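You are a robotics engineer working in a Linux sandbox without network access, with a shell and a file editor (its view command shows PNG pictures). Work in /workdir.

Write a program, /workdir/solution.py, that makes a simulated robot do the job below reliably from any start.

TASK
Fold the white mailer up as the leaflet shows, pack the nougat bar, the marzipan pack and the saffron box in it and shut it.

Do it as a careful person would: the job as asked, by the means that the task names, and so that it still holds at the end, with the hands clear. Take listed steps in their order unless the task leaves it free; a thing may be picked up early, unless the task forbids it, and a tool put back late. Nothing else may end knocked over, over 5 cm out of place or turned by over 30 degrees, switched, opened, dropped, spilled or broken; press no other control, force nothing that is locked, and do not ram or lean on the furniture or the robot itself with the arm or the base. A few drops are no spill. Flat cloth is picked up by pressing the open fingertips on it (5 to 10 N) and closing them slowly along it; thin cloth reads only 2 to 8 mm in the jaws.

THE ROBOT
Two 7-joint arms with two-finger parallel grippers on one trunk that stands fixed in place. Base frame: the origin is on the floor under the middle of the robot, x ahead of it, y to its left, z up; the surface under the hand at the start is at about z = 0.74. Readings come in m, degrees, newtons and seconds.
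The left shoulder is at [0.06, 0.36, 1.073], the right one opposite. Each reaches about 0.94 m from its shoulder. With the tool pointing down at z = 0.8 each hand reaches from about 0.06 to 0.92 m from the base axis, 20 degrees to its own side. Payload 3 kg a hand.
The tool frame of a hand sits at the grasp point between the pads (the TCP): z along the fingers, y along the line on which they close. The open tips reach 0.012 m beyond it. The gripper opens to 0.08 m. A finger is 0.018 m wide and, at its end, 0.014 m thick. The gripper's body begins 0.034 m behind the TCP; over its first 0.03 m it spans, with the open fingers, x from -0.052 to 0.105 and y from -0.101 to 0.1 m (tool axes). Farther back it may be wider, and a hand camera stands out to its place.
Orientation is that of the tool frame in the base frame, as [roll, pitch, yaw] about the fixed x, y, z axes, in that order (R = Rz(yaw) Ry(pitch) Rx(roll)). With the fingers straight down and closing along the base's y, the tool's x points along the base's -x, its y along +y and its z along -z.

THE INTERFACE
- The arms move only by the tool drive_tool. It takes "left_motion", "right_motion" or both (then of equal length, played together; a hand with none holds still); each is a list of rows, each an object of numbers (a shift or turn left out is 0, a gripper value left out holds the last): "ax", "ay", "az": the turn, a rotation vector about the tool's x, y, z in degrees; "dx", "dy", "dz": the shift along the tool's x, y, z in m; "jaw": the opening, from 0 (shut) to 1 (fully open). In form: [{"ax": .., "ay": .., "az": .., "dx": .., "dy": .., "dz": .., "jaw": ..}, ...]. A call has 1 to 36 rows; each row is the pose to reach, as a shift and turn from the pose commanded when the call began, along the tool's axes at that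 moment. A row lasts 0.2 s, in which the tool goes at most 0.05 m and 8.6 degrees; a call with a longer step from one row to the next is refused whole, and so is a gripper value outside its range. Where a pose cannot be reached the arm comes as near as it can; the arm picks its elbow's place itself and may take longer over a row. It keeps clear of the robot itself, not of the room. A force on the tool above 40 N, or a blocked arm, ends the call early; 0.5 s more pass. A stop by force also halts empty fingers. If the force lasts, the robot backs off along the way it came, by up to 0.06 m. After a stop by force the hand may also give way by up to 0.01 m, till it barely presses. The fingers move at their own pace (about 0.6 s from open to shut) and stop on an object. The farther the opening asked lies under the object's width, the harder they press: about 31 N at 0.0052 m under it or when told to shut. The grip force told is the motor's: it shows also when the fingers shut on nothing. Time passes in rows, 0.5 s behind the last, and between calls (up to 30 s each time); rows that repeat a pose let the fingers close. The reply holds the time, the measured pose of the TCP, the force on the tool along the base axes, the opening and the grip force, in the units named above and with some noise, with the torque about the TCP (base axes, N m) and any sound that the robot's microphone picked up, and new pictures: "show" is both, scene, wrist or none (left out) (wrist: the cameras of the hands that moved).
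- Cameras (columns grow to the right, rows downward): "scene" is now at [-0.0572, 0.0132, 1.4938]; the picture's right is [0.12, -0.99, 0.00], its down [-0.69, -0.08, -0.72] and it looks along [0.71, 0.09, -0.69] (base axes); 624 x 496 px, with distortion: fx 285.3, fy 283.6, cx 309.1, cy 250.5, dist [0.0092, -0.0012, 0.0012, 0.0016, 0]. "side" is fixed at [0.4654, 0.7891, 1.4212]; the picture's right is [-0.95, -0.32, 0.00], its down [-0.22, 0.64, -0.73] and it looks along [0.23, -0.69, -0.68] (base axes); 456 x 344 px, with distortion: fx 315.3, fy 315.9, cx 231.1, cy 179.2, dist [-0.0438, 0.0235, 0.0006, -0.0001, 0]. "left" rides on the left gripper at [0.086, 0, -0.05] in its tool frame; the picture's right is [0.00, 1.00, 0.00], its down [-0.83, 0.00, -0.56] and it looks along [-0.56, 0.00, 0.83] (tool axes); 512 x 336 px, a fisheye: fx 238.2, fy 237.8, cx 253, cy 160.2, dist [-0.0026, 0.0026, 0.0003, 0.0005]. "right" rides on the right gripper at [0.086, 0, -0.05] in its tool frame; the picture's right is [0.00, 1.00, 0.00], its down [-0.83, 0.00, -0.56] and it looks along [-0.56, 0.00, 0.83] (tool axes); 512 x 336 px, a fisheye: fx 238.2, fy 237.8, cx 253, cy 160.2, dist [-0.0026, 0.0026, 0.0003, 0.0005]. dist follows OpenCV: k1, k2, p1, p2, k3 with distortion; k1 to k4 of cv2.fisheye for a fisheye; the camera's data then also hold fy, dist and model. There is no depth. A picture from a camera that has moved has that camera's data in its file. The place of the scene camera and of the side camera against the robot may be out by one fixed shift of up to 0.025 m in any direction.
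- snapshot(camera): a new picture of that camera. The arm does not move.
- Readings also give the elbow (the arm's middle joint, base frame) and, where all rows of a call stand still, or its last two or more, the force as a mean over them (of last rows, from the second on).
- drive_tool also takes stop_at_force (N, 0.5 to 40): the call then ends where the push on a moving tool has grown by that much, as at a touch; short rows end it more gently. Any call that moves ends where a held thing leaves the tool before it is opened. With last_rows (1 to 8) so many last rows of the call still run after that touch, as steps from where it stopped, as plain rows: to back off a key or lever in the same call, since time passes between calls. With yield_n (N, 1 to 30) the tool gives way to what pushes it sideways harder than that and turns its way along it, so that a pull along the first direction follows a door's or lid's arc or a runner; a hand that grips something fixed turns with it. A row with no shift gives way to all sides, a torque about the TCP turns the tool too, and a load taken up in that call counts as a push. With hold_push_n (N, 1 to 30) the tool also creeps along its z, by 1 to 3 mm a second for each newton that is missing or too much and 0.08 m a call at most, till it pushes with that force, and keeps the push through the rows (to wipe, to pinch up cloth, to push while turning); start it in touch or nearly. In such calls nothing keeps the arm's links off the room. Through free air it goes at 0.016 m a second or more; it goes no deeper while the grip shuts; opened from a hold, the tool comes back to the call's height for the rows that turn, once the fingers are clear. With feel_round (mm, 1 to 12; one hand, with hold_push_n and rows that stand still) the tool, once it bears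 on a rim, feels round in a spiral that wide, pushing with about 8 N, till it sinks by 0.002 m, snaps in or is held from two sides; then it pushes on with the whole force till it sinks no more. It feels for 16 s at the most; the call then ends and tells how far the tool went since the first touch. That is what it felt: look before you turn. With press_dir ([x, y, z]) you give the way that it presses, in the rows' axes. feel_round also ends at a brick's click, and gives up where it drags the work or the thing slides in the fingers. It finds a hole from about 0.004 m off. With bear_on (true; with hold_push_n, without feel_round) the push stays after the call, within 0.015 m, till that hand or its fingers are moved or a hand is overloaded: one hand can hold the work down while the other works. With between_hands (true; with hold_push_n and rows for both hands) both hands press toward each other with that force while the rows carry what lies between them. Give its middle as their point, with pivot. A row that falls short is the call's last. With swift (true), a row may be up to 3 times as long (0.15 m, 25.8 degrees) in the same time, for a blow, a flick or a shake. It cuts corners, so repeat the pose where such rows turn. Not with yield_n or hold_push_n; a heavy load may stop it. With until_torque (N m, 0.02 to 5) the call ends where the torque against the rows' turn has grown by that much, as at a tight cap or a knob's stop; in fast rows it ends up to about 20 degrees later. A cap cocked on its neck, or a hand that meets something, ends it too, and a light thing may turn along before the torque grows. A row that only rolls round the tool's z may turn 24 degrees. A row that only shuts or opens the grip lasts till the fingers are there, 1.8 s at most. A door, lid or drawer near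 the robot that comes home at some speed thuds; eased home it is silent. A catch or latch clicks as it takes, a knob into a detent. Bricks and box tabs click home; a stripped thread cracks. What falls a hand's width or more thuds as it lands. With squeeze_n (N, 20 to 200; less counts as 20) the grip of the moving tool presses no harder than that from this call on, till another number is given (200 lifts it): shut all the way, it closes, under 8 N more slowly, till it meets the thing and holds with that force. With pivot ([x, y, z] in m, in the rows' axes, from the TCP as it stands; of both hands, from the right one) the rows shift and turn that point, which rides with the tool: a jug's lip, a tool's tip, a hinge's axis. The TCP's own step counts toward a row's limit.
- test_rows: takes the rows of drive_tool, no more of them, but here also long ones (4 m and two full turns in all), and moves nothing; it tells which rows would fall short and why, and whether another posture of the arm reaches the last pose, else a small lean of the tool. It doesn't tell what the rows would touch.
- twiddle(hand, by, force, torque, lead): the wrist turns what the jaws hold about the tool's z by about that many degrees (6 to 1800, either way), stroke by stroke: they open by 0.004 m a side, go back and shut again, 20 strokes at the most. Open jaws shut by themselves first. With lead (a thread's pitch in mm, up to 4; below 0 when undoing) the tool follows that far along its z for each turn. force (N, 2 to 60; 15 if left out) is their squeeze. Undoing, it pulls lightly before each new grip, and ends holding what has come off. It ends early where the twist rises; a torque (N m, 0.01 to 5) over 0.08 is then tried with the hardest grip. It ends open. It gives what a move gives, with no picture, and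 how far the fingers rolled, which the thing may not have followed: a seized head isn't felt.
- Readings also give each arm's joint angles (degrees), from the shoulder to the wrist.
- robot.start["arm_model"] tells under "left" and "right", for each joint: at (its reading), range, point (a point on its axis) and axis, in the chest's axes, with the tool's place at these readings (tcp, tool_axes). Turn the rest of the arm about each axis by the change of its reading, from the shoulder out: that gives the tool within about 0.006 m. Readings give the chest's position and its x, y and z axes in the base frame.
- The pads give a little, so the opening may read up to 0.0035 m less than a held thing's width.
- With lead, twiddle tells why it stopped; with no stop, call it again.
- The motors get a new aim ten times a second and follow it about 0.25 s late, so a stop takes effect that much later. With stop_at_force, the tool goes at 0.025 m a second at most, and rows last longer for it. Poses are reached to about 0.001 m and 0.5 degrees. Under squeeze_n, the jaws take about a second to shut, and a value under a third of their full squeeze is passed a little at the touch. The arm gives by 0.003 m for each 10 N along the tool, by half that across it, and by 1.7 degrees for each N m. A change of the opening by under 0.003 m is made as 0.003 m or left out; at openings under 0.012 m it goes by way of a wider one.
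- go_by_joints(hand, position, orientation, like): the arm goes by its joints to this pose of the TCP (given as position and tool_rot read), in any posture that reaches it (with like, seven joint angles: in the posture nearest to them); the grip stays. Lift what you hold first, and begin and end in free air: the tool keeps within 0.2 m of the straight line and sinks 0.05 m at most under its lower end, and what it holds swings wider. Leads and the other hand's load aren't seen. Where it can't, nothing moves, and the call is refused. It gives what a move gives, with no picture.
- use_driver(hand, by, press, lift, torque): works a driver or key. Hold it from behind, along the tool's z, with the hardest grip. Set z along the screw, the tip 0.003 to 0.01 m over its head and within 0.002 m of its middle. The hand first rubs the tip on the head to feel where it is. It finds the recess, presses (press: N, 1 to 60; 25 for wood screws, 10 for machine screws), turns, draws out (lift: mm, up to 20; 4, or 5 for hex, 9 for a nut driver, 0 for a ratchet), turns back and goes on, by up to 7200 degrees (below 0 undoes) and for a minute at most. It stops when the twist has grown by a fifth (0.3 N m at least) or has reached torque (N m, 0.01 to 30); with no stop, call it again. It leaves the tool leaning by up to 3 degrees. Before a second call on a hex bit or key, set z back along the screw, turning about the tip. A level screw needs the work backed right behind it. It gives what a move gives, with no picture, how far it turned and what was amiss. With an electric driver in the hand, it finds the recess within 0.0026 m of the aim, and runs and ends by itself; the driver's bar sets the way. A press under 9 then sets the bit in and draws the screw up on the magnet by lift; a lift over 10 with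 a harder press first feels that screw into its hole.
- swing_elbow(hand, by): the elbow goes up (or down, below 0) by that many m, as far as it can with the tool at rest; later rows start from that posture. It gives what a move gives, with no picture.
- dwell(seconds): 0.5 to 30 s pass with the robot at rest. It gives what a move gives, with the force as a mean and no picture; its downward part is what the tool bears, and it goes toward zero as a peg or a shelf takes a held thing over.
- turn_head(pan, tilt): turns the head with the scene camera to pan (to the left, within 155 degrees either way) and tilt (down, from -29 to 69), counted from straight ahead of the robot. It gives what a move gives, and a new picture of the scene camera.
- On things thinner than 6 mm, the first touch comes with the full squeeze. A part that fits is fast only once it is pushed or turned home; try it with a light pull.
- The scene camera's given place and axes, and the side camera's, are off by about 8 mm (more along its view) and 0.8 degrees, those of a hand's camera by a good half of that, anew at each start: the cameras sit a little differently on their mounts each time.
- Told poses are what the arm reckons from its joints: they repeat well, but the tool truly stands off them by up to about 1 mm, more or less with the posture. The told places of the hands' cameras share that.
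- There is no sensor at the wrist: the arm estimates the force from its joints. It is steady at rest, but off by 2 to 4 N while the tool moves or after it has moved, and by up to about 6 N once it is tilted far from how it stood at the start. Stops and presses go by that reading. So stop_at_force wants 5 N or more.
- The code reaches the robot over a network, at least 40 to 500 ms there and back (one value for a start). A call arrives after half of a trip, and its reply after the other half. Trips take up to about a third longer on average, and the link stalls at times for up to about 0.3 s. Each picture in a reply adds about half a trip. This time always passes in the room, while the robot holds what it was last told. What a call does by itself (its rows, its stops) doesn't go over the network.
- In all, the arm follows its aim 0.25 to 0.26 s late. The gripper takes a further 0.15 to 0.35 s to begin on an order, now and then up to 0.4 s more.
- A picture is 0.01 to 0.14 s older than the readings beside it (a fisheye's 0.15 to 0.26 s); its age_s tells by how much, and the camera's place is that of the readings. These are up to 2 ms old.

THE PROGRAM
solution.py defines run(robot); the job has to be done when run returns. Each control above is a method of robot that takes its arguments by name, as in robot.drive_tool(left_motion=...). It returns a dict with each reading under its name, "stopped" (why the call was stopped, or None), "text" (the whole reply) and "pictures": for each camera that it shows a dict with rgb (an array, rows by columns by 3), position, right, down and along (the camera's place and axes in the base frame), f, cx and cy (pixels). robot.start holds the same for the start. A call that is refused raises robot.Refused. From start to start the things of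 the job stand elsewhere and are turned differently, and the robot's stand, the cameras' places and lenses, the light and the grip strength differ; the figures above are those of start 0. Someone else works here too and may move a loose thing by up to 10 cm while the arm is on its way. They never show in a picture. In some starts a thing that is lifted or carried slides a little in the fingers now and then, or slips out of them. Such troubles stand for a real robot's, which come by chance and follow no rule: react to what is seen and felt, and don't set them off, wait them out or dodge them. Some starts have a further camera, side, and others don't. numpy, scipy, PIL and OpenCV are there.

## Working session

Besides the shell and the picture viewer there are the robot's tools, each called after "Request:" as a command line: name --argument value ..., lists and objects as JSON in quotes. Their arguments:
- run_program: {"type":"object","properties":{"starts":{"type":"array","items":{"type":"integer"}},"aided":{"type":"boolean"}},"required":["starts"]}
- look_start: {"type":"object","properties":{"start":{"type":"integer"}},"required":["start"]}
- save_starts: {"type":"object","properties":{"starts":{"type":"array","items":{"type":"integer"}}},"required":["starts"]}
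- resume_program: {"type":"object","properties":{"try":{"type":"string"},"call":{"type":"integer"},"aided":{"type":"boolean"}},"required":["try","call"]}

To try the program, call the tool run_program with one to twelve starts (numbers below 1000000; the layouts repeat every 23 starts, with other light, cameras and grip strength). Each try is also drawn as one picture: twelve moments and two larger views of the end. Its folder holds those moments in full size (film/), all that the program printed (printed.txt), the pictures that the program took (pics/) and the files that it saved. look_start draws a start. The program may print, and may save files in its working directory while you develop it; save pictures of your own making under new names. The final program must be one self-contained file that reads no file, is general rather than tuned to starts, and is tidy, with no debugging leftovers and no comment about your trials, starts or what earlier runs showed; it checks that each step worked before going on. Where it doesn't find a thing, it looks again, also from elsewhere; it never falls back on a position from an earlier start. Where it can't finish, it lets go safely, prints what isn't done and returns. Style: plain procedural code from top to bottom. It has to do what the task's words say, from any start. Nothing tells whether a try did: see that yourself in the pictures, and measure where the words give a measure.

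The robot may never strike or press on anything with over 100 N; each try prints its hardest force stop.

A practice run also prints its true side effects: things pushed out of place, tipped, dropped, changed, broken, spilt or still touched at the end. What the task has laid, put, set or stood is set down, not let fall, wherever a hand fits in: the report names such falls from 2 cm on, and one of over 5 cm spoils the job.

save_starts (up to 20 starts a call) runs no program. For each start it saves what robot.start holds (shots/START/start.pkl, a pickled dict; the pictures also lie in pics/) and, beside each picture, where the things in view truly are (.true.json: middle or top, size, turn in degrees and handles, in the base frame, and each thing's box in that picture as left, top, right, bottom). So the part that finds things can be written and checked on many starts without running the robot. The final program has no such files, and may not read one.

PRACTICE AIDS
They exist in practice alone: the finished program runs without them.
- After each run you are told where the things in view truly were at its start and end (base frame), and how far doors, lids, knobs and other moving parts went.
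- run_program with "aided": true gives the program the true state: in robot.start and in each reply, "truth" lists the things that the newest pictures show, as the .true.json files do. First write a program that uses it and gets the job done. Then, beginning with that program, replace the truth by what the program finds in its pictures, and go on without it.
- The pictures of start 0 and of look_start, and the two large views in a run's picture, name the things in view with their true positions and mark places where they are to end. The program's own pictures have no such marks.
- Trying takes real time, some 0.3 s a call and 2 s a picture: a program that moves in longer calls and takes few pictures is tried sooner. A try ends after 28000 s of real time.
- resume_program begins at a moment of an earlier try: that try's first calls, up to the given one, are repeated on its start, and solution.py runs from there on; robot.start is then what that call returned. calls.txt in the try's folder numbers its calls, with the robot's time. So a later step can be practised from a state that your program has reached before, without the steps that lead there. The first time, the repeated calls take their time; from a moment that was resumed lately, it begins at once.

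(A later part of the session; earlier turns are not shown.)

```bash
cd /workdir && cat lib.py
```

```text
"""Fold the mailer, pack the three goods and shut it. Lengths are in mm, angles in degrees."""
import re
from contextlib import suppress
from itertools import product

import numpy as np
import cv2
from scipy import ndimage
from scipy.spatial.transform import Rotation

TABLE = 740.0
TIP = 12.0
X, Y, Z = np.eye(3)
CELL = 5.0
GRID = np.stack(np.broadcast_arrays(*np.mgrid[150:1150:CELL, -750:900:CELL], TABLE), -1)
TRAY = (-0.3, -0.21)
S = {}


class Trouble(Exception):
    """A step did not go as planned."""


class Stuck(Trouble):
    """An arm is at the end of its reach, or in the other's way."""


# ---------------------------------------------------------------- geometry

def sin(a):
    return np.sin(np.radians(a))


def cos(a):
    return np.cos(np.radians(a))


def shift(x, y=0.0, z=0.0):
    T = np.eye(4)
    T[:3, 3] = x if np.ndim(x) else (x, y, z)
    return T


def turn(axis, angle, about=(0, 0, 0)):
    x, y, z = axis
    K = np.array([[0, -z, y], [z, 0, -x], [-y, x, 0]], float)
    T = np.eye(4)
    T[:3, :3] += sin(angle) * K + (1 - cos(angle)) * K @ K
    T[:3, 3] = about - T[:3, :3] @ about
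    return T


def unit(vectors):
    return vectors / np.linalg.norm(vectors, axis=-1, keepdims=True)


def inv(T):
    return np.linalg.inv(T)


def apply(T, points):
    return np.asarray(points, float) @ T[:3, :3].T + T[:3, 3]


def rotvec(T):
    return Rotation.from_matrix(T[:3, :3]).as_rotvec(degrees=True)


def from_rotvec(vector, place=(0, 0, 0)):
    T = shift(np.array(place, float))
    T[:3, :3] = Rotation.from_rotvec(vector, degrees=True).as_matrix()
    return T


def between(A, B, t):
    D = inv(A) @ B
    return A @ from_rotvec(rotvec(D) * t, D[:3, 3] * t)


def heading(T):
    return np.degrees(np.arctan2(T[1, 0], T[0, 0]))


def level(place, yaw):
    """A frame that lies on the table."""
    return shift(place[0], place[1], TABLE) @ turn(Z, yaw)


def apart(A, B):
    """The greatest distance between the corners of the box's floor at two places."""
    return np.linalg.norm(apply(A - B, [(u, v, 0) for u in (-98, 98) for v in (-56, 56)]), axis=1).max()


def above(pose, height):
    return shift(0, 0, height) @ pose


def tool(place, camera, lean=0.0, toward=0.0, contact=(0, 0, 0)):
    """Pose of the fingertips, pointing down.

    camera is the azimuth of the camera's side; the hand leans toward another azimuth.
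    contact is the point of the fingers (tool axes, from the tips) that comes to place.
    """
    lean_axis = (-sin(toward), cos(toward), 0)
    return (shift(np.array(place, float)) @ turn(lean_axis, lean) @ turn(Z, camera) @ turn(X, 180)
            @ shift(-np.array(contact, float)))


def mirrored(side, pose):
    """A pose that is meant for the box's right side, for that side."""
    return np.diag([side, 1, 1, 1]) @ pose @ np.diag([1, side, 1, 1])


# ---------------------------------------------------------------- the blank
# Flat coordinates: x to the right, y toward the lid, z up, origin under the middle of the floor.
# Each panel: parent, a point of its hinge, the hinge's axis, outline. The floor may rock on its back edge.

CARD = 3.0
PANELS = {
    'floor': (None, (0, 56.5), -X, [(-98.2, -56.5), (98.2, -56.5), (98.2, 56.5), (-98.2, 56.5)]),
    'front': ('floor', (0, -56.5), -X, [(-94.8, -56.5), (-94.8, -123.5), (-10, -123.5), (-7, -116.5), (0, -113.5),
                                        (7, -116.5), (10, -123.5), (94.8, -123.5), (94.8, -56.5)]),
    'back': ('floor', (0, 56.5), X, [(-94.8, 56.5), (94.8, 56.5), (94.8, 123.5), (-94.8, 123.5)]),
    'lid': ('back', (0, 123.5), X, [(-87, 123.5), (87, 123.5), (87, 233), (-87, 233)]),
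    'flap': ('lid', (0, 233), X, [(-82.5, 233), (82.5, 233), (82.5, 276), (80, 285), (73.5, 291.5), (64.5, 294),
                                  (-64.5, 294), (-73.5, 291.5), (-80, 285), (-82.5, 276)]),
}
for side in (-1, 1):
    for name, parent, hinge, outline in (
            ('front ear', 'front', 94.8, [(94.8, -59.5), (94.8, -121), (123, -120), (147, -106), (147, -59.5)]),
            ('back ear', 'back', 94.8, [(94.8, 59.5), (147, 59.5), (147, 106), (123, 120), (94.8, 121)]),
            ('outer', 'floor', 98.2, [(98.2, -58), (165.3, -58), (165.3, 58), (98.2, 58)]),
            ('top', ('outer', side), 165.3, [(165.3, -54), (172, -54), (172, 54), (165.3, 54)]),
            ('inner', ('top', side), 172, [(172, -54), (236, -51), (236, 51), (172, 54)]),
            ('wing', 'lid', 87, [(87, 125), (100, 127), (115, 136), (130, 150), (145, 172), (145, 206), (87, 226)])):
        PANELS[name, side] = (parent, (side * hinge, 0), -side * Y, [(side * x, y) for x, y in outline][::side])
FLAT = dict.fromkeys(PANELS, 0.0)


def crease(name, angle):
    """The motion of a panel that folds by angle, in flat coordinates."""
    _, hinge, axis, _ = PANELS[name]
    return turn(axis, angle, (hinge[0], hinge[1], CARD / 2))


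def panel_frames(box, angles):
    frames = {}
    for name, (parent, *_) in PANELS.items():
        frames[name] = frames.get(parent, box) @ crease(name, angles.get(name, 0))
    return frames


# ---------------------------------------------------------------- moving

ROWS = 36
HANDS = {-1: 'left', 1: 'right'}
SHOULDERS = {'left': np.array([60, 360, 1073.0]), 'right': np.array([60, -360, 1073.0])}


def measured(hand):
    reply = S['reply']
    T = shift(np.array(reply[hand + '_position']) * 1000)
    T[:3, :3] = Rotation.from_euler('xyz', reply[hand + '_tool_rot'], degrees=True).as_matrix()
    return T @ shift(0, 0, TIP)


def opening(hand):
    return S['reply'][hand + '_grip_width'] * 1000


def row(start, goal, jaw):
    D = shift(0, 0, TIP) @ inv(start) @ goal @ shift(0, 0, -TIP)
    values = dict(zip(('dx', 'dy', 'dz', 'ax', 'ay', 'az'), map(float, np.r_[D[:3, 3] / 1000, rotvec(D)])))
    if jaw is not None:
        values['jaw'] = float(np.clip(jaw / 80, 0, 1))
    return values


def in_steps(paths, step, twist):
    """The hands' paths from where they are, cut into equally many short steps."""
    poses = {hand: [S[hand]] for hand in paths}
    for k in range(max(map(len, paths.values()))):
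        ends = {hand: (poses[hand][-1], path[min(k, len(path) - 1)]) for hand, path in paths.items()}
        size = max(max(np.linalg.norm(B[:3, 3] - A[:3, 3]) / step, np.linalg.norm(rotvec(inv(A) @ B)) / twist)
                   for A, B in ends.values())
        count = max(int(size + 0.999), 1)
        for hand, (A, B) in ends.items():
            poses[hand] += [between(A, B, (i + 1) / count) for i in range(count)]
    return {hand: poses[hand][1:] for hand in paths}


def move(paths, jaw=None, step=40.0, twist=8.0, watch=False, **options):
    """Take the fingertips of one or both hands through their poses.

    True if it ended early: at a touch (with stop_at_force) or at the loss of the held thing (with watch).
    """
    paths = {hand: path if isinstance(path, list) else [path] for hand, path in paths.items()}
    goals = {hand: path[-1][:3, 3] for hand, path in paths.items()}
    misses = 0
    while all(paths.values()) and misses < 4:
        paths = in_steps(paths, step, twist)
        rows = {hand + '_motion': [row(S[hand], T, (jaw or {}).get(hand)) for T in paths[hand][:ROWS]] for hand in paths}
        reply = S['reply'] = S['robot'].drive_tool(**rows, **options)
        stop, short = reply['stopped'] or '', re.search(r'out of reach.*?row (\d+)', reply['text'])
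        lost = 'left the tool' in stop
        S['clicks'] += reply['text'].count('click')
        for hand in HANDS.values():
            if hand + ' hand' in stop or (hand in paths and (stop or short)):
                S[hand] = measured(hand)
            elif hand in paths:
                S[hand] = paths[hand][:ROWS][-1]
        done, count = ROWS, min(map(len, paths.values()))
        stop_row = min(map(int, re.findall(r'row (\d+)', stop)), default=1)
        if lost and not watch:
            done = stop_row - 1
        elif lost or stop and 'stop_at_force' in options:
            return True
        elif 'force' in stop and 'hold_push_n' not in options:  # feel the way through the rest
            move({hand: path[max(stop_row - 2, 0):] for hand, path in paths.items()}, jaw, stop_at_force=20, **options)
            break
        elif stop:
            raise (Stuck if 'other arm' in stop else Trouble)(stop)
        elif short and int(short[1]) < count:  # the call ended there: go on to a later pose
            misses += 1
            done = min(int(short[1]) + 3 * misses, count - 1)
        paths = {hand: path[done:] for hand, path in paths.items()}
    if any(np.linalg.norm(S[hand][:3, 3] - goal) > 12 for hand, goal in goals.items()):
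        raise Stuck('a hand does not reach its place')
    return False


def work(paths, **options):
    """Like move, with the poses in the box's frame."""
    return move({hand: list(S['box'] @ np.reshape(path, (-1, 4, 4))) for hand, path in paths.items()}, **options)


def local(hand):
    """The pose that the hand was sent to, in the box's frame."""
    return inv(S['box']) @ S[hand]


def grip(hand, width, **options):
    move({hand: [S[hand]] * 2}, jaw={hand: width}, **options)


def holds_card(hand):
    return 1.2 < opening(hand) < 6


def back_off(hand, distance):
    move({hand: S[hand] @ shift(0, 0, -distance)})


def let_go(hand, distance):
    grip(hand, 30)
    back_off(hand, distance)


def way_round(hand, start, end):
    """Poses from start to end, turning the way round that keeps the wrist's roll within its range."""
    shortest = (heading(end) - heading(start) + 180) % 360 - 180
    turned = turn(Z, shortest, start[:3, 3]) @ start
    ways = []
    for angle in (shortest, shortest - np.copysign(360, shortest)):
        way = [between(turned, end, t) for t in np.linspace(0, 1, 25)]
        way = [turn(Z, angle * (t - 1), T[:3, 3]) @ T for t, T in zip(np.linspace(0, 1, 25), way)]
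        rolls = np.unwrap(np.r_[S['reply'][hand + '_joint angles'][6], posture(hand, np.array(way))[4]], period=360)
        ways.append((abs(rolls[-1] + 45) + abs(angle) / 50, way[::8]))
    return min(ways, key=lambda option: option[0])[1]


ELBOW_UP = (0, 15, 0, 120, 0, 55, 0)


def by_joints(hand, goal, like=ELBOW_UP):
    """Go through free air by the joints, ending in a posture like the given one; False if there is no way."""
    tcp = goal @ shift(0, 0, -TIP)
    try:
        S['reply'] = S['robot'].go_by_joints(
            hand=hand, position=(tcp[:3, 3] / 1000).tolist(), like=list(map(float, like)),
            orientation=Rotation.from_matrix(tcp[:3, :3]).as_euler('xyz', degrees=True).tolist())
    except S['robot'].Refused:
        return False
    S[hand] = measured(hand)
    return True


def parked(hand):
    side = 1 if hand == 'right' else -1
    return tool((520, -side * max(400 - side * S['box'][1, 3], 330), TABLE + 280), 180)


def swing(goals, height=0, **options):
    """Move through free air, at that height or higher. Arms that get stuck go round by their joints."""
    def raised(pose, least_height):
        return above(pose, max(TABLE + least_height - pose[2, 3], 0)) if least_height else pose

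    try:
        move({hand: way_round(hand, raised(S[hand], height), raised(goal, height)) + [goal] for hand, goal in goals.items()},
             **options)
    except Stuck:
        if any(S[hand][2, 3] < TABLE + 90 for hand in goals):
            raise
        for hand in goals:
            by_joints(hand, parked(hand))
        if not all(by_joints(hand, raised(goal, 280)) for hand, goal in goals.items()):
            raise
        move(goals, **options)
    S.update({hand: measured(hand) for hand in goals})


def travel(hand, goal, like=ELBOW_UP):
    """Go through free air, changing the arm's posture on the way or else at its end."""
    if not by_joints(hand, goal, like):
        swing({hand: goal}, goal[2, 3] - TABLE)
        by_joints(hand, goal, like)


def elbow_out(hand):
    joints = np.array(S['reply'][hand + '_joint angles'])
    travel(hand, S[hand], joints + (60 - joints[2]) * np.array([-0.8, 0, 1, 0, -0.8, 0, 0.4]))


def elbows_up():
    """Raise an elbow that has sunk, before it gets in the other arm's way."""
    for hand in HANDS.values():
        height = S['reply'][hand + '_elbow'][2]
        if height < 1.24:
            S['reply'] = S['robot'].swing_elbow(hand=hand, by=1.34 - height)


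def park(hand):
    swing({hand: parked(hand)}, 220)


def bear_on(hand, force):
    """Press straight down from just above, softly at first, and keep pressing until the hand next moves."""
    for push in (force / 2, force):
        move({hand: [S[hand]] * 8}, hold_push_n=push, bear_on=True, press_dir=(-S[hand][2, :3]).tolist())
        S[hand] = measured(hand)


def lift_off(hand, height):
    move({hand: above(S[hand], height)})
    S[hand] = measured(hand)


def legs(a, b, step):
    a, b = np.array(a, float), np.array(b, float)
    count = int(np.abs(b - a).max() // step) + 1
    return [a + (b - a) * (i + 1) / count for i in range(count)]


def route(stages, step):
    """Values that lead from each stage to the next in small steps."""
    return [values for a, b in zip(stages, stages[1:]) for values in legs(a, b, step)]
```

```bash
cd /workdir && for d in runs/125_start98 runs/125_start101 runs/125_start103 runs/125_start106 runs/125_start108 runs/125_start109 runs/125_start95; do echo == $d; n=$(grep -n close_right_side/run $d/moves.txt | head -1 | cut -d: -f1); sed -n "$((n-1)),$((n+8))p" $d/moves.txt | sed -E 's/\[ *-?[0-9]+( +-?[0-9]+){6}\]//g; s/ +/ /g' | cut -c1-140; done; awk '$1>=134 && $1<150' runs/125_start95/moves.txt | sed -E 's/\[ *-?[0-9]+( +-?[0-9]+){6}\]//g; s/ +/ /g' | cut -c1-200
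```

```text
== runs/125_start98
163 fold_right_ears/run l[170 -10 151] F[-1 -2 0] w0 r[-64 -59 45] F[1 2 0] w3 
166 close_right_side/run l[258 -5 109] F[-2 -1 0] w0 r[-64 -59 45] F[-1 1 -2] w3 
167 close_right_side/run l[259 -5 109] F[-1 -1 0] w0 r[-72 -58 50] F[1 1 0] w3 
168 close_right_side/run l[236 -5 30] F[5 0 1] w0 r[-75 -59 50] F[-6 2 -2] w3 
169 close_right_side/run l[234 -5 29] F[ 0 -2 -2] w0 r[-65 -59 45] F[-1 1 -1] w3 
170 raise_side/close_right_side l[107 -6 119] F[ 1 -2 1] w0 r[-64 -59 45] F[-1 0 -2] w3 
171 roll_in/roll_in l[142 -5 109] F[ 0 -3 2] w58 r[-63 -59 45] F[-1 2 -1] w3 
172 roll_in/roll_in l[80 -5 62] F[ 0 -1 3] w58 r[-63 -59 45] F[ 1 2 -2] w3 
173 roll_in/roll_in l[92 -6 30] F[0 1 3] w58 r[-64 -59 45] F[-1 1 -2] w3 
174 roll_in/roll_in l[91 -6 30] F[-1 -1 1] w31 r[-63 -59 45] F[ 1 2 -2] w3 
== runs/125_start101
154 fold_right_ears/run l[170 -10 151] F[-1 0 0] w0 r[-65 -56 45] F[-2 0 1] w3 
157 close_right_side/run l[259 -3 109] F[-1 2 1] w0 r[-65 -56 45] F[-2 0 1] w3 
158 close_right_side/run l[259 -4 109] F[-1 1 2] w0 r[-74 -57 50] F[-1 1 1] w3 
159 close_right_side/run l[235 -4 29] F[3 2 1] w0 r[-77 -59 50] F[-6 1 2] w3 
160 close_right_side/run l[234 -3 29] F[0 2 1] w0 r[-67 -57 45] F[-4 -1 3] w3 
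161 raise_side/close_right_side l[107 -4 118] F[1 2 0] w0 r[-66 -57 45] F[-3 -1 3] w3 
162 roll_in/roll_in l[142 -4 109] F[0 2 0] w58 r[-66 -57 45] F[-3 0 4] w3 
163 roll_in/roll_in l[79 -3 62] F[0 1 1] w58 r[-66 -57 45] F[-3 1 4] w3 
164 roll_in/roll_in l[91 -4 30] F[-3 0 2] w58 r[-65 -57 45] F[-1 0 3] w3 
165 roll_in/roll_in l[91 -4 30] F[-3 1 2] w31 r[-65 -57 45] F[-1 1 4] w3 
== runs/125_start103
152 fold_right_ears/run l[170 -10 150] F[-2 0 0] w0 r[-65 -59 44] F[-1 1 1] w3 
155 close_right_side/run l[259 -6 109] F[-1 1 2] w0 r[-66 -60 44] F[-1 1 1] w3 
156 close_right_side/run l[259 -5 109] F[-2 -1 0] w0 r[-73 -60 51] F[0 2 0] w3 
157 close_right_side/run l[236 -6 29] F[5 1 0] w0 r[-77 -60 49] F[-3 1 0] w3 
158 close_right_side/run l[234 -5 29] F[ 3 2 -1] w0 r[-66 -59 45] F[-3 2 -2] w3 
159 raise_side/close_right_side l[107 -5 118] F[ 2 1 -1] w0 r[-66 -59 45] F[-2 1 0] w3 
160 roll_in/roll_in l[142 -5 108] F[0 3 0] w58 r[-65 -59 45] F[-3 2 0] w3 
161 roll_in/roll_in l[80 -6 62] F[0 1 2] w58 r[-65 -59 45] F[-2 3 -1] w3 
162 roll_in/roll_in l[92 -6 29] F[-1 2 2] w58 r[-65 -60 45] F[-1 2 -1] w3 
163 roll_in/roll_in l[92 -6 29] F[-2 1 0] w30 r[-65 -60 45] F[1 3 0] w3 
== runs/125_start106
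152 fold_right_ears/run l[170 -9 149] F[ 4 2 -1] w0 r[-65 -54 44] F[-2 -1 0] w3 
155 close_right_side/run l[258 -5 109] F[2 0 0] w0 r[-65 -57 44] F[-2 0 0] w3 
156 close_right_side/run l[259 -5 109] F[1 1 0] w0 r[-73 -57 51] F[-1 -1 -1] w3 
157 close_right_side/run l[235 -5 29] F[7 4 1] w0 r[-77 -58 50] F[-5 -1 -1] w3 
158 close_right_side/run l[233 -5 28] F[3 2 0] w0 r[-65 -56 45] F[-3 0 -1] w3 
159 raise_side/close_right_side l[107 -4 118] F[3 0 2] w0 r[-65 -57 45] F[-2 -1 -1] w3 
160 roll_in/roll_in l[142 -5 109] F[ 3 2 -1] w58 r[-65 -57 45] F[-3 -1 -1] w3 
161 roll_in/roll_in l[79 -4 63] F[1 3 1] w58 r[-65 -56 45] F[-2 1 -1] w3 
162 roll_in/roll_in l[91 -5 31] F[0 4 1] w58 r[-65 -57 45] F[-1 1 -2] w3 
163 roll_in/roll_in l[91 -5 29] F[ 1 1 -1] w30 r[-64 -57 45] F[ 2 1 -1] w3 
== runs/125_start108
150 fold_right_ears/run l[171 -10 149] F[-2 -3 -2] w0 r[-65 -56 45] F[ 0 1 -1] w3 
153 close_right_side/run l[259 -4 109] F[-1 -1 0] w0 r[-65 -57 44] F[ 0 -1 0] w3 
154 close_right_side/run l[259 -4 109] F[-2 -1 -1] w0 r[-73 -57 50] F[0 1 0] w3 
155 close_right_side/run l[236 -4 29] F[4 0 1] w0 r[-76 -58 49] F[-5 0 -2] w3 
156 close_right_side/run l[235 -4 29] F[ 0 -1 -2] w0 r[-65 -58 45] F[-2 2 4] w3 
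157 raise_side/close_right_side l[108 -5 118] F[-1 -2 1] w0 r[-65 -57 45] F[-1 0 -1] w3 
158 roll_in/roll_in l[142 -5 108] F[-3 -2 -1] w58 r[-65 -58 45] F[-2 0 0] w3 
159 roll_in/roll_in l[80 -5 61] F[-2 -3 2] w58 r[-64 -57 45] F[ 1 -1 -1] w3 
160 roll_in/roll_in l[92 -5 29] F[-4 -3 0] w58 r[-64 -58 45] F[1 1 1] w3 
161 roll_in/roll_in l[92 -6 29] F[-5 -2 0] w31 r[-64 -57 45] F[ 3 0 -1] w3 
== runs/125_start109
155 fold_right_ears/run l[170 -9 150] F[2 1 1] w0 r[-64 -57 46] F[ 1 -1 -2] w3 
158 close_right_side/run l[259 -4 109] F[0 0 0] w0 r[-63 -59 46] F[ 1 -1 -1] w3 
159 close_right_side/run l[259 -4 109] F[0 0 0] w0 r[-73 -59 51] F[ 0 0 -1] w3 
160 close_right_side/run l[236 -5 30] F[7 3 2] w0 r[-75 -59 50] F[-4 0 -1] w3 
161 close_right_side/run l[234 -4 30] F[4 1 1] w0 r[-64 -59 47] F[-5 1 1] w3 
162 raise_side/close_right_side l[107 -4 118] F[ 1 2 -1] w0 r[-64 -59 46] F[-1 1 0] w3 
163 roll_in/roll_in l[142 -4 109] F[0 1 2] w58 r[-63 -58 46] F[ 0 0 -1] w3 
164 roll_in/roll_in l[79 -4 62] F[0 2 3] w58 r[-63 -58 46] F[-1 0 -2] w3 
165 roll_in/roll_in l[92 -5 30] F[0 2 2] w58 r[-63 -58 46] F[ 1 1 -2] w3 
166 roll_in/roll_in l[92 -5 28] F[-2 2 0] w30 r[-63 -58 46] F[ 2 2 -1] w3 
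== runs/125_start95
154 fold_right_ears/run l[170 -10 150] F[0 0 0] w0 r[-67 -58 45] F[-1 2 1] w3 
157 close_right_side/run l[258 -5 109] F[0 0 1] w0 r[-67 -58 45] F[-1 1 1] w3 
158 close_right_side/run l[259 -5 109] F[0 0 1] w0 r[-75 -58 50] F[0 2 2] w4 
159 close_right_side/run l[233 -5 29] F[0 0 0] w0 r[-75 -58 50] F[-1 2 2] w3 
160 close_right_side/run l[233 -5 29] F[0 0 0] w0 r[-67 -59 49] F[-4 1 8] w3 
161 raise_side/close_right_side l[106 -5 119] F[ 0 0 -1] w0 r[-68 -59 49] F[-4 2 8] w3 
162 roll_in/roll_in l[141 -5 109] F[0 1 0] w58 r[-68 -59 49] F[-3 2 7] w3 
163 roll_in/roll_in l[80 -6 63] F[0 0 2] w58 r[-68 -59 49] F[-3 1 8] w3 
164 roll_in/roll_in l[92 -5 30] F[ 0 0 -1] w58 r[-68 -59 49] F[-4 2 8] w3 
165 roll_in/roll_in l[91 -5 30] F[ 0 0 -1] w30 r[-68 -59 49] F[-3 1 8] w3 
135 swing/park l[-170 368 277] F[ 1 -1 0] w30 r[-92 1 25] F[-1 -4 4] w9 
136 slide/slide l[-169 367 277] F[ 1 0 -1] w30 r[ 44 -25 24] F[-1 -1 1] w9 
137 grip/leave_side l[353 23 277] F[ 0 -1 -1] w30 r[-92 1 24] F[-1 2 0] w24 
138 bear_on/leave_side l[353 23 277] F[ 0 -1 -1] w30 r[-91 0 24] F[-1 3 11] w24 
139 bear_on/leave_side l[353 23 277] F[ 0 -1 -1] w30 r[-91 0 24] F[-3 8 22] w24 
140 back_off/leave_side l[353 23 277] F[-1 -1 -1] w30 r[-92 1 123] F[-1 1 0] w24 
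143 swing/take_hold l[355 21 277] F[-1 0 -1] w30 r[-85 -59 89] F[0 1 0] w34 
144 take_hold/take_hold l[355 21 277] F[-1 0 -1] w30 r[-63 -58 44] F[0 1 1] w34 
145 grip/take_hold l[355 21 277] F[-1 0 -1] w30 r[-63 -58 44] F[0 2 2] w3 
146 by_joints/travel l[200 0 200] F[ 0 -1 -1] w30 r[-62 -59 44] F[-1 1 0] w3 
147 grip/fold_right_ears l[200 0 200] F[ 0 -1 -1] w0 r[-62 -58 44] F[-1 1 0] w3 
```

```bash
cd /workdir && cat dev.py hooks.py
```

```text
# ---------------------------------------------------------------- development aids
import pickle,builtins,traceback,inspect,time
np.set_printoptions(precision=1,suppress=True,linewidth=200)
CREASES=[n for n in PANELS if n!='floor']
TN={'white mailer':'floor','front wall':'front','back wall':'back','lid':'lid','tuck flap':'flap'}
for sd,w in HANDS.items():
    for a,b in(('front ear','front ear'),('back ear','back ear'),('outer wall','outer'),('wall top','top'),('inner wall','inner'),('lid wing','wing')): TN[w+' '+a]=(b,sd)
MID={'floor':(0,0),'front':(0,-89.8),'back':(0,90.2),'lid':(0,178.4),'flap':(0,263),'front ear':(120,-88.6),'back ear':(120,88.6),'outer':(132,0),'top':(168.9,0),'inner':(205.2,0),'wing':(111.9,178.2)}
def ab(n): return {'front':'FW','back':'BW','lid':'L','flap':'TF','floor':'B'}[n] if isinstance(n,str) else 'lr'[n[1]>0]+''.join(w[0] for w in n[0].split()).upper()
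D=dict(calls=0,things={},tangles={n:0. for n in CREASES},tfloor=None,fresh=[],help=False,verbose=(),n=0)
I=lambda v:np.round(v).astype(int)
def truth(cams=''):
    for c in cams.split(): S['robot'].snapshot(camera=c)
    seen={}
    for t in D['fresh']:
        n=t['name'].replace('white mailer ','')
        if n in TN: seen[TN[n]]=t
        else: D['things'][n]=t
    A=D['tangles']
    for n,t in seen.items():
        if n!='floor': A[n]=t['now']
    ok=lambda n:n=='floor' or (n in seen and ok(PANELS[n][0]))
    F=panel_frames(np.eye(4),A); P=[];Q=[]
    for n,t in seen.items():
        if ok(n):
            m=MID[n] if isinstance(n,str) else (MID[n[0]][0]*n[1],MID[n[0]][1])
            P.append(apply(F[n],(m[0],m[1],1.5))); Q.append(np.array(t['centre'])*1000)
    D['tok']=len(P)>=3
    if len(P)>=3:
        P,Q=np.array(P),np.array(Q); R=Rotation.align_vectors(Q-Q.mean(0),P-P.mean(0))[0].as_matrix()
        T=np.eye(4); T[:3,:3]=R; T[:3,3]=Q.mean(0)-R@P.mean(0); D['tfloor']=T
    D['seen']=seen
    return D['tfloor'],dict(A)
def flat(T): return level(T[:3,3],heading(T))
def log(*a):
    with open('log.txt','a') as f: builtins.print(D['calls'],*a,file=f)
def hands(): return ' '.join('%s%s F%s w%.0f'%(h[0],I((inv(S['box'])@measured(h))[:3,3]),I(S['box'][:3,:3].T@S['reply'][h+'_ft_force']),opening(h)) for h in HANDS.values())
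def st(tag,cams='scene'):
    T,A=truth(cams); E=inv(S['box'])@T
    log(tag,hands(),'box',I(E[:3,3]),I(rotvec(E)),'|',' '.join('%s=%.0f'%(ab(n),A[n]) for n in CREASES if n in D['seen'] and abs(A[n])>1.5 and not (n not in('front','lid','flap',('wing',1),('wing',-1)) and abs(A[n]-90)<3)),
        *['%s%s'%(n[:3],I(p)) for n in GOODS if any(t['name']==n for t in D['fresh']) for p in [apply(inv(flat(T)),np.array(D['things'][n]['centre'])*1000)] if abs(p[0])<90 and abs(p[1])<70 and D.get('goods',tag=='end')])
class Counter:
    def __init__(s,r): s.r=r; s.start=r.start; s.Refused=r.Refused
    def __getattr__(s,n):
        f=getattr(s.r,n)
        def g(*a,**k):
            D['calls']+=1; r=f(*a,**k)
            if n!='snapshot': D['fresh']=[]
            else: D['fresh']+=r.get('truth') or []
            if n!='snapshot':
                who=[f.function for f in inspect.stack(0)[1:8] if f.function not in('move','work','g','both','dmove')]
                S['reply']=r; extra=[l[:150] for l in r['text'].split('\n') if l.startswith('heard') or 'out of reach' in l]+[I(np.array(r[h+'_elbow'])*1000) for h in HANDS.values() if D.get('elbows')]
                with open('moves.txt','a') as o: builtins.print(D['calls'],'/'.join(who[:2]),hands() if 'box' in S else '',*[I(r[h+'_joint angles']) for h in HANDS.values()],r['stopped'] or '',*extra,file=o)
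            return r
        return g
_move=move
def dmove(*a,**k):
    if D.get('split') and any(f.function in D['verbose'] for f in inspect.stack(0)[1:6]):
        P={h:p if isinstance(p,list) else [p] for h,p in a[0].items()}
        for i in range(max(map(len,P.values()))):
            r=_move({h:p[min(i,len(p)-1)] for h,p in P.items()},*a[1:],**k); st('  .','scene right left')
            if r: break
        return r
    r=_move(*a,**k)
    if any(f.function in D['verbose'] for f in inspect.stack(0)[1:6]): st('  .','scene right')
    return r
move=dmove
_picture=picture
def picture(camera,data=None):
    v=_picture(camera,data); D.setdefault('views',[]).append(dict(camera=camera,data={k:v[k] for k in('position','right','down','along','f','fy','cx','cy','dist','model') if k in v},png=cv2.imencode('.png',v['rgb'])[1],opening=opening(camera) if camera in HANDS.values() else 0)); return v
def dump(tag,**k):
    D['n']+=1; pickle.dump(dict(views=D['views'],wood=S['wood'],mounts=S['mounts'],tfloor=D['tfloor'],tangles=dict(D['tangles']),seen=list(D['seen']),things=dict(D['things']),hands={h:(measured(h),opening(h)) for h in HANDS.values()},**k),open('look_%02d_%s.pkl'%(D['n'],tag),'wb')); D['views']=[]
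_look=look
def look(*hs,ranges=None):
    D['views']=[]; box,angles=S['box'],dict(S['angles']); who=[f.function for f in inspect.stack(0)[1:4] if f.function!='locate'][0]
    t=time.process_time(); ok=_look(*hs,ranges=ranges); t=time.process_time()-t
    if not D['fresh']: log('look',who,ok,I((inv(box)@S['box'])[:2,3])); return ok
    T,A=truth('scene'); dump(who,box=box,angles=angles,ranges=ranges); rock=-rotvec(inv(flat(T))@T)[0]; L=flat(T@crease('floor',-max(rock,0))); E=inv(L)@S['box']; P=inv(L)@box
    fit=sum(a for a,b in S['shown'].values()),sum(b for a,b in S['shown'].values())
    log(who,'ok' if ok else 'FAIL','%d/%d'%fit,'was',I(P[:2,3]),'%.0f'%heading(P),'err',E[:2,3],'%.1f'%heading(E),('tilt %s est %.0f'%(I(rotvec(inv(flat(T))@T)[:2]),S['angles']['floor']) if T[2,2]<0.9998 or abs(S['angles']['floor'])>1.5 else ''),'' if D['tok'] else 'STALE',
        ' '.join('%s=%.0f%s'%(ab(n),A[n],'(%+.0f)'%(S['angles'][n]-A[n]) if abs(S['angles'][n]-A[n])>2.5 else '') for n in CREASES if n in D['seen'] and (abs(S['angles'][n]-A[n])>2.5 or n in (ranges or{}) or (n in('front','lid') and abs(A[n])>2))),'t%.1f'%t if t>3 else '')
    if D['help'] and D['tok'] and (not ok or np.linalg.norm(E[:2,3])>4 or abs(heading(E))>2.5 or any(abs(S['angles'][n]-A[n])>8 for n in ranges or{} if n in D['seen'])):
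        log('   HELPED'); S['box']=L; S['angles']=dict(S['angles'])|{'floor':rock*(rock>1.5)}|{n:A[n] for n in D['seen'] if n!='floor' and (angles[n] or n in (ranges or{}))}; return True
    return ok
_find=find_good
def find_good(view,name,near,reach):
    T=_find(view,name,near,reach)
    if D['fresh']:
        truth(); t=D['things'].get(name); D['views']=D['views'][-1:]; dump(name[:4],name=name,near=near,reach=reach)
        if t: G=level(np.array(t['centre'])*1000,t['yaw']); log('good',name,'%.2f'%S['score'],I(np.array(t['centre'])*1000),None if T is None else ((inv(G)@T)[:2,3],round((heading(T)-t['yaw']+90)%180-90)))
    return T
_slide=slide
def slide(hand,goal): log('slide',I(goal[:2,3]),round(heading(goal))); _slide(hand,goal)
_plan=plan_scoop
def plan_scoop(f): r=_plan(f); r=(np.array(D.pop('way')),)+r[1:] if 'way' in D else r; log('plan',*r[:3],-r[3][:3,2]); return r
_map=map_table
def map_table(views):
    _map(views)
    if D['fresh']:
        T,A=truth(); dump('survey',box=S['box']); E=inv(flat(T))@S['box']; log('survey',I(T[:2,3]),round(heading(T)),'err',E[:2,3],'%.1f'%heading(E),*[np.r_[M[:3,3],rotvec(M)] for M in S['mounts'].values()])
_tf,_tw,_aw=tuck_flap,tuck_wings,astride_wing
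def fault(n):
    if n=='flap' and D.get('off'): return
    if D.get('faults',[0])[:1]==[n]: D['faults'].pop(0); log('FAULT',n); return True
def tuck_flap(side,held): return False if fault('flap') else _tf(side,held)
def tuck_wings(): D['off']=-13 if fault('wings') else 0; return _tw()
def astride_wing(*a): return shift(D.get('off',0))@_aw(*a)
def setup(robot):
    S.update(robot=robot, reply=robot.start, wood={}, clicks=0, box=np.eye(4))
    S.update({hand: measured(hand) for hand in HANDS.values()})
def mark(name): pickle.dump(dict(S={k:v for k,v in S.items() if k not in('robot','reply')},D={k:v for k,v in D.items() if k in('calls','things','tangles','tfloor','n')}),open('mark_%s.pkl'%name,'wb'))
def play(robot,first=None,last=None,**options):
    D.update(options); ST=[f for f,_ in STEPS]; names=[f.__name__ for f in ST]
    if first:
        import zlib; M=pickle.loads(zlib.decompress(SAVED)); S['clicks']=0; S.update(M['S']); D.update(M['D']); S.update(robot=Counter(robot),reply=robot.start)
    else: setup(Counter(robot))
    try:
        for f in ST[names.index(first) if first else 0:names.index(last)+1 if last else None]:
            if f is not ST[0]: mark(f.__name__)
            f()
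        log('END')
    except (Trouble,robot.Refused) as e: log('TROUBLE in',f.__name__,str(e)[:300])
    except Exception: log('BUG',traceback.format_exc()[-900:])
    if robot.start.get('truth'): st('end','scene left right')
def hooked(s):
    s=s.replace("    if score < 0.4:\n","    S['score'] = score\n    if score < 0.4:\n")
    return s.replace("    return fits.sum() / max(len(fits), 60)\n","""    panels = EDGE_PANEL[np.concatenate([step[0] for step in steps])]
    S['shown'] = {name: (fits[panels == k].sum(), (panels == k).sum()) for k, name in enumerate(PANELS)}
    S['doubt'] = np.sqrt(np.diag(inv(stiffness)))
    return fits.sum() / max(len(fits), 60)
""")
```

```bash
cd /workdir && python3 -c "
from PIL import Image
d='runs/125_start95/pics/'
ims=[Image.open(d+n).convert('RGB') for n in ('183_left.png','224_right.png')]
s=[Image.open(d+n).convert('RGB').crop((200,140,456,308)).resize((512,336),Image.LANCZOS) for n in ('184_scene.png','222_scene.png')]
m=Image.new('RGB',(1024,672))
for i,im in enumerate(ims+s): m.paste(im,((i%2)*512,(i//2)*336))
m.save('m.png')"
```

```text
(no output)
```

View /workdir/m.png

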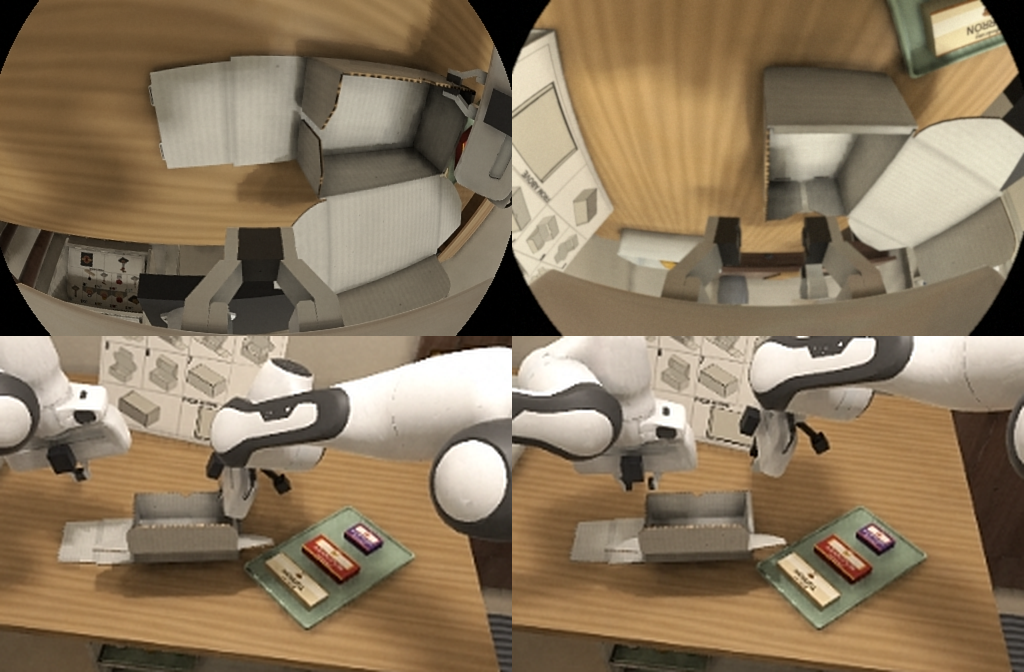

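```bash
cd /workdir && cat see.py
```

```text
# ---------------------------------------------------------------- pictures

def picture(camera, data=None):
    """A hand camera's pose, lens and colours. tint holds log(R/G) and log(G/B), counted from the table's wood."""
    data = data or S['robot'].snapshot(camera=camera)['pictures'][camera]
    pose = shift(np.array(data['position']) * 1000)
    pose[:3, :3] = np.array([data['right'], data['down'], data['along']]).T
    logs = np.log(cv2.GaussianBlur(data['rgb'].astype(np.float32), (0, 0), 0.8) + 6)
    rows, columns = np.indices(logs.shape[:2])
    across, down = np.abs(columns - data['cx']), rows - data['cy']
    own_hand = (down > 125 - across ** 2 / 1100) | (down > 52) & (across < 60 + opening(camera) * 1.2 + (down - 52) * 0.6)
    logs[own_hand | (np.hypot(across, down) > 245)] = np.nan
    view = dict(data, camera=camera, pose=pose, tint=logs[..., :2] - logs[..., 1:],
                other_hand=measured('left' if camera == 'right' else 'right'))
    if camera not in S['wood']:
        tints = sample(view, 'tint', GRID[50:140, 70:270]).reshape(-1, 2)
        S['wood'][camera] = np.median(tints[np.abs(tints.sum(1) - 0.75) < 0.25], axis=0)
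    view['tint'] -= S['wood'][camera]
    view['card'] = np.clip(-view['tint'].sum(2) / 0.5, -0.1, 1)
    return view


def lens_pose(view, mounts=None):
    return view['pose'] @ (mounts or S['mounts']).get(view['camera'], np.eye(4))


def project(view, points, mounts=None):
    x, y, z = np.moveaxis(apply(inv(lens_pose(view, mounts)), points), -1, 0)
    k, off = view['dist'], np.hypot(x, y) + 1e-9
    r = np.arctan2(off, z)
    r = r * (1 + k[0] * r ** 2 + k[1] * r ** 4 + k[2] * r ** 6 + k[3] * r ** 8)
    return np.stack([view['cx'] + view['f'] * r * x / off, view['cy'] + view['fy'] * r * y / off], -1)


def lookup(image, pixels):
    if image.ndim == 3:
        return np.stack([lookup(image[..., k], pixels) for k in range(image.shape[2])], -1)
    return ndimage.map_coordinates(image, [pixels[..., 1], pixels[..., 0]], order=1, cval=np.nan)


def sample(view, layer, points):
    return lookup(view[layer], project(view, points))


def colour_seen(views, points, tint, within):
    """In how many of the views the points have that colour."""
    return sum(np.linalg.norm(sample(view, 'tint', points) - tint, axis=-1) < within for view in views)


def best_match(evidence, outlines, yaws, cell, rim):
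    """Score, cell and yaw at which the outlines best cover high evidence and are ringed by low."""
    half = int((np.linalg.norm(np.vstack(outlines), axis=1).max() + rim) / cell) + 2
    best = (-np.inf,)
    for yaw in yaws:
        inside = np.zeros((2 * half + 1,) * 2, np.uint8)
        for outline in outlines:
            corners = np.array(outline) @ turn(Z, yaw)[:2, :2].T / cell + half
            cv2.fillPoly(inside, [np.round(corners[:, ::-1] * 16).astype(np.int32)], 1, shift=4)
        ring = (cv2.distanceTransform(1 - inside, cv2.DIST_L2, 3) * cell <= rim) & (inside == 0)
        scores = cv2.filter2D(evidence.astype(np.float32), -1, inside / inside.sum() - ring / ring.sum(),
                              borderType=cv2.BORDER_CONSTANT)
        index = np.unravel_index(scores.argmax(), scores.shape)
        best = max(best, (scores[index], index, yaw))
    return best


# ---------------------------------------------------------------- finding the mailer

def panel_map():
    """The number of the panel at each mm of the flat blank, from (-300, -300) on."""
    labels = np.full((600, 600), -1, np.int16)
    for k, panel in enumerate(PANELS.values()):
        cv2.fillPoly(labels, [np.round((np.array(panel[3])[:, ::-1] + 300) * 16).astype(np.int32)], k, shift=4)
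    return labels


def edge_table():
    """Points along all outlines: panel number, place, outward direction, and whether the edge is a cut."""
    table = []
    for k, (name, (_, _, _, outline)) in enumerate(PANELS.items()):
        hinges = [PANELS[other] for other in PANELS if name in (other, PANELS[other][0])]
        corners = np.array(outline, float)
        for a, b in zip(corners, np.roll(corners, -1, 0)):
            length = np.linalg.norm(b - a)
            out = np.array([b[1] - a[1], a[0] - b[0]]) / length
            cut = not any(abs(out @ axis[:2]) < 1e-6 and abs(out @ (a - hinge)) < 0.1 for _, hinge, axis, _ in hinges)
            table += [(k, *(a + (b - a) * t / length), *out, cut) for t in np.arange(4, length - 3, 6)]
    table = np.array(table)
    return table[:, 0].astype(int), table[:, 1:3], table[:, 3:5], table[:, 5] > 0


GLARE = 0.4  # pixels by which bright card spreads in a picture
FOLD_BULGE = 0.8
FIRM = (0, 90)  # a crease that is set to just one of these angles is taken as known
PANEL_MAP = panel_map()
EDGE_PANEL, EDGE_PLACE, EDGE_OUT, EDGE_CUT = edge_table()


def stacked_frames(box, angles):
    return np.array(list(panel_frames(box, angles).values()))


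def on_edges(frames, chosen, face, out=0.0):
    """Where the chosen edge points are, on the given faces and so far outside their outlines."""
    flat = np.c_[EDGE_PLACE[chosen] + out * EDGE_OUT[chosen], face, np.ones(len(chosen))]
    return np.einsum('nij,nj->ni', frames[EDGE_PANEL[chosen], :3], flat)


def meets_card(frames, eye, points, reach):
    """Whether the rays from the eye through the points meet a panel, within reach times their length."""
    met = np.zeros(len(points), bool)
    for k, back in enumerate(inv(frames)):
        start = apply(back, eye)
        rays = apply(back, points) - start
        t = (CARD / 2 - start[2]) / (rays[:, 2] + 1e-9)
        i, j = np.clip(start[:2] + t[:, None] * rays[:, :2] + 300.5, 0, 599).astype(int).T
        met |= (PANEL_MAP[i, j] == k) & (t > 0) & (t < reach)
    return met


HAND_BALLS = np.array([(0, -25, -25, 25), (0, 25, -25, 25), (0, -68, -75, 45), (0, 0, -75, 50), (0, 68, -75, 45),
                       (85, 0, -65, 35), (0, 0, -150, 60), (0, 0, -230, 65)])


def meets_hand(pose, eye, points):
    """Whether the rays from the eye through the points meet the hand that is at this pose."""
    balls = apply(pose, HAND_BALLS[:, :3]) - eye
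    along = np.maximum(unit(points - eye) @ balls.T, 0)
    return ((balls ** 2).sum(1) - along ** 2 < HAND_BALLS[:, 3] ** 2).any(1)


def on_table(layer, eye, points):
    """A map's values where the rays from the eye through the points meet the table."""
    drop = np.maximum(eye[2] - points[..., 2:], 1)
    ground = eye + (points - eye) * (eye[2] - TABLE) / drop
    return lookup(S[layer], (ground - GRID[0, 0])[..., 1::-1] / CELL)


def visible_edges(view, frames):
    """The edge points at which this view should show card against wood or against a brown cut face."""
    eye = lens_pose(view)[:3, 3]
    chosen = np.arange(len(EDGE_PANEL))
    sight = (inv(frames) @ np.r_[eye, 1])[EDGE_PANEL, :3] - np.c_[EDGE_PLACE, np.full(len(chosen), CARD / 2)]
    face = CARD * np.where(EDGE_CUT, sight[:, 2] > 0, 0.5)
    places = [on_edges(frames, chosen, face, out) for out in (-3, 0, 3)]
    pixels = [project(view, points) for points in places]
    cut_width = EDGE_CUT * (sight[:, :2] * EDGE_OUT).sum(1) / (sight ** 2).sum(1) * CARD * view['f']
    good = ((np.linalg.norm(pixels[1] - pixels[0], axis=1) > 0.6) & np.isfinite(lookup(view['card'], pixels[1]))
            & (np.abs(sight[:, 2]) > 0.15 * np.linalg.norm(sight, axis=1)) & ~meets_hand(view['other_hand'], eye, places[1])
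            & ~meets_card(frames, eye, places[0], 0.995) & ~meets_card(frames, eye, places[2], 0.995)
            & ((cut_width > 2) | ~meets_card(frames, eye, places[2], np.inf) & (on_table('to_bare', eye, places[2]) > 0)))
    return chosen[good], face[good]


def edge_steps(view, frames, span):
    """Near each visible edge point, where the card ends in the picture and how clearly."""
    chosen, face = visible_edges(view, frames)
    points = on_edges(frames, chosen, face)
    outward = on_edges(frames, chosen, face, 1) - points
    along = np.cross(outward, frames[EDGE_PANEL[chosen], :3, 2])
    pixels = project(view, points)
    normal = (project(view, points + along) - pixels)[:, ::-1] * (1, -1)
    normal *= (np.sign((normal * (project(view, points + outward) - pixels)).sum(1)) / np.linalg.norm(normal, axis=1))[:, None]
    offsets = np.arange(-span - 2, span + 2.1, 0.5)
    profile = lookup(view['card'], pixels[:, None] + offsets[:, None] * normal[:, None])
    drop = np.nan_to_num(sum(profile[:, k:k - 8] - profile[:, 8 - k:len(offsets) - k] for k in (0, 1, 2)) / 3)
    peak = (drop * (1 - 0.4 * (offsets[4:-4] / span) ** 2)).argmax(1)
    weights = np.maximum(drop - 0.6 * drop[np.arange(len(peak)), peak, None], 0)
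    weights *= np.abs(np.arange(drop.shape[1]) - peak[:, None]) <= 4
    found = (weights @ offsets[4:-4]) / (weights.sum(1) + 1e-9)
    found -= GLARE + ~EDGE_CUT[chosen] * FOLD_BULGE * view['f'] / np.linalg.norm(points - lens_pose(view)[:3, 3], axis=1)
    return chosen, face, normal, pixels + found[:, None] * normal, drop[np.arange(len(peak)), peak] > 0.14


def fit_mailer(views, calibrate=False):
    """Fit the box's pose and its creases (and the cameras' mounts) to the edges. Gives the share that fits."""
    box, angles = S['box'], dict(S['angles'])
    spread = [30, 30, 0.3, 0.3, 0.3, 15] + [0.01 if calibrate else 1.2 if angles[name] in FIRM else 6 for name in PANELS]
    spread = np.array(spread + [5, 5, 5, 0.6, 0.6, 0.6] * 2 * calibrate)

    def model(values):
        mounts = {hand: from_rotvec(v[3:], v[:3]) for hand, v in zip(HANDS.values(), values[6 + len(PANELS):].reshape(-1, 6))}
        return (box @ from_rotvec(values[3:6], values[:3]),
                {name: angles[name] + change for name, change in zip(PANELS, values[6:])}, mounts or S['mounts'])

    def misses(values):
        pose, folds, mounts = model(values)
        frames = stacked_frames(pose, folds)
        return np.concatenate([((project(view, on_edges(frames, chosen, face), mounts) - found) * normal).sum(1)
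                               for view, (chosen, face, normal, found, _) in zip(views, steps)])

    values = np.zeros(len(spread))
    for span in (14, 10, 7, 5, 4, 3, 3):
        frames = stacked_frames(S['box'], S['angles'])
        steps = [edge_steps(view, frames, span) for view in views]
        clear = np.concatenate([step[4] for step in steps])
        miss = misses(values)
        slopes = np.array([(misses(values + 0.01 * nudge) - miss) / 0.01 for nudge in np.eye(len(values))]).T
        change = np.zeros(len(values))
        for _ in range(6):
            weights = 0.2 * clear / (1 + ((miss + slopes @ change) / (span / 4)) ** 2) ** 2
            stiffness = slopes.T * weights @ slopes + np.diag(spread ** -2.0)
            change = -np.linalg.solve(stiffness, slopes.T @ (weights * miss) + values / spread ** 2)
        values += change
        S['box'], S['angles'], S['mounts'] = model(values)
    fits = clear & (np.abs(misses(values)) < 2)
    return fits.sum() / max(len(fits), 60)


def find_flat_blank(views):
    wood = colour_seen(views, GRID, (0, 0), 0.11) > 0
    evidence = np.where(wood, -1, colour_seen(views, GRID, (-0.2, -0.33), 0.13) > 0)
    score, index, yaw = best_match(evidence, [panel[3] for panel in PANELS.values()], range(-180, 180, 3), CELL, 25)
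    S['box'] = level(GRID[index], yaw)
    return score


def contrast(view, frames, gap, changes=np.eye(4)[None]):
    """For each change of place, how much more like card it looks just inside the edges than just outside."""
    chosen, face = visible_edges(view, frames)
    keep = slice(None, None, 1 + len(changes) * len(chosen) // 600000)
    inside, outside = [sample(view, 'card', (on_edges(frames, chosen[keep], face[keep], out) @ changes[:, :3, :3].swapaxes(1, 2)
                                             + changes[:, None, :3, 3])) for out in (-gap, gap)]
    return np.nan_to_num(np.minimum(inside - outside, 0.45) - 0.15 - 3 * np.maximum(0.25 - inside, 0)).sum(1) * keep.step


def search_place(views, reach, turns):
    """Move the model to the best place within reach."""
    steps = np.arange(-reach, reach + 1, 10 if reach > 50 else 4)
    changes = S['box'] @ np.array([shift(u, v) @ turn(Z, yaw) for u in steps for v in steps
                                   for yaw in range(-turns, turns + 1, 3)]) @ inv(S['box'])
    frames = stacked_frames(S['box'], S['angles'])
    scores = sum(contrast(view, frames, steps[1] - steps[0], changes) for view in views)
    offsets = np.linalg.norm(changes[:, :3] @ S['box'][:, 3] - S['box'][:3, 3], axis=1)
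    S['box'] = changes[np.argmax(scores * (1 - 0.2 * offsets / reach))] @ S['box']


def search_crease(views, name, low, high):
    angles = np.arange(low + 0.5, high + 1, 3)
    scores = [sum(contrast(view, stacked_frames(S['box'], S['angles'] | {name: angle}), 4)[0] for view in views)
              for angle in angles]
    S['angles'][name] = float(angles[np.argmax(scores - np.abs(angles - S['angles'][name]) / 30)])


def look(*hands, ranges=None):
    """Update the model from the hands' cameras; ranges gives the creases whose angles are in doubt."""
    views = [picture(hand) for hand in hands]
    box, angles, ranges = S['box'], S['angles'], ranges or {}
    held = any(1.2 < opening(hand) < 12 for hand in HANDS.values())
    best = (0.5, box, angles)
    for reach, turns, handicap in ((4, 0, 0), (24, 6, 0.05), (120, 30, 0.15))[:3 - held]:
        S['box'], S['angles'] = box, dict(angles)
        search_place(views, reach, turns)
        if ranges:
            fit_mailer(views)
            S['angles'] = angles | {name: S['angles'][name] for name in angles if name in ranges or name == 'floor'}
        for name, (low, high) in ranges.items():
            search_crease(views, name, low, high)
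        share = fit_mailer(views) - handicap
        if share > best[0]:
            firm = {name: angle for name, angle in angles.items() if angle in FIRM and name not in ranges}
            best = (share, level(S['box'][:2, 3], heading(S['box'])), S['angles'] | firm)
        if share > 0.78:
            break
    share, S['box'], S['angles'] = best
    return share > 0.5
```

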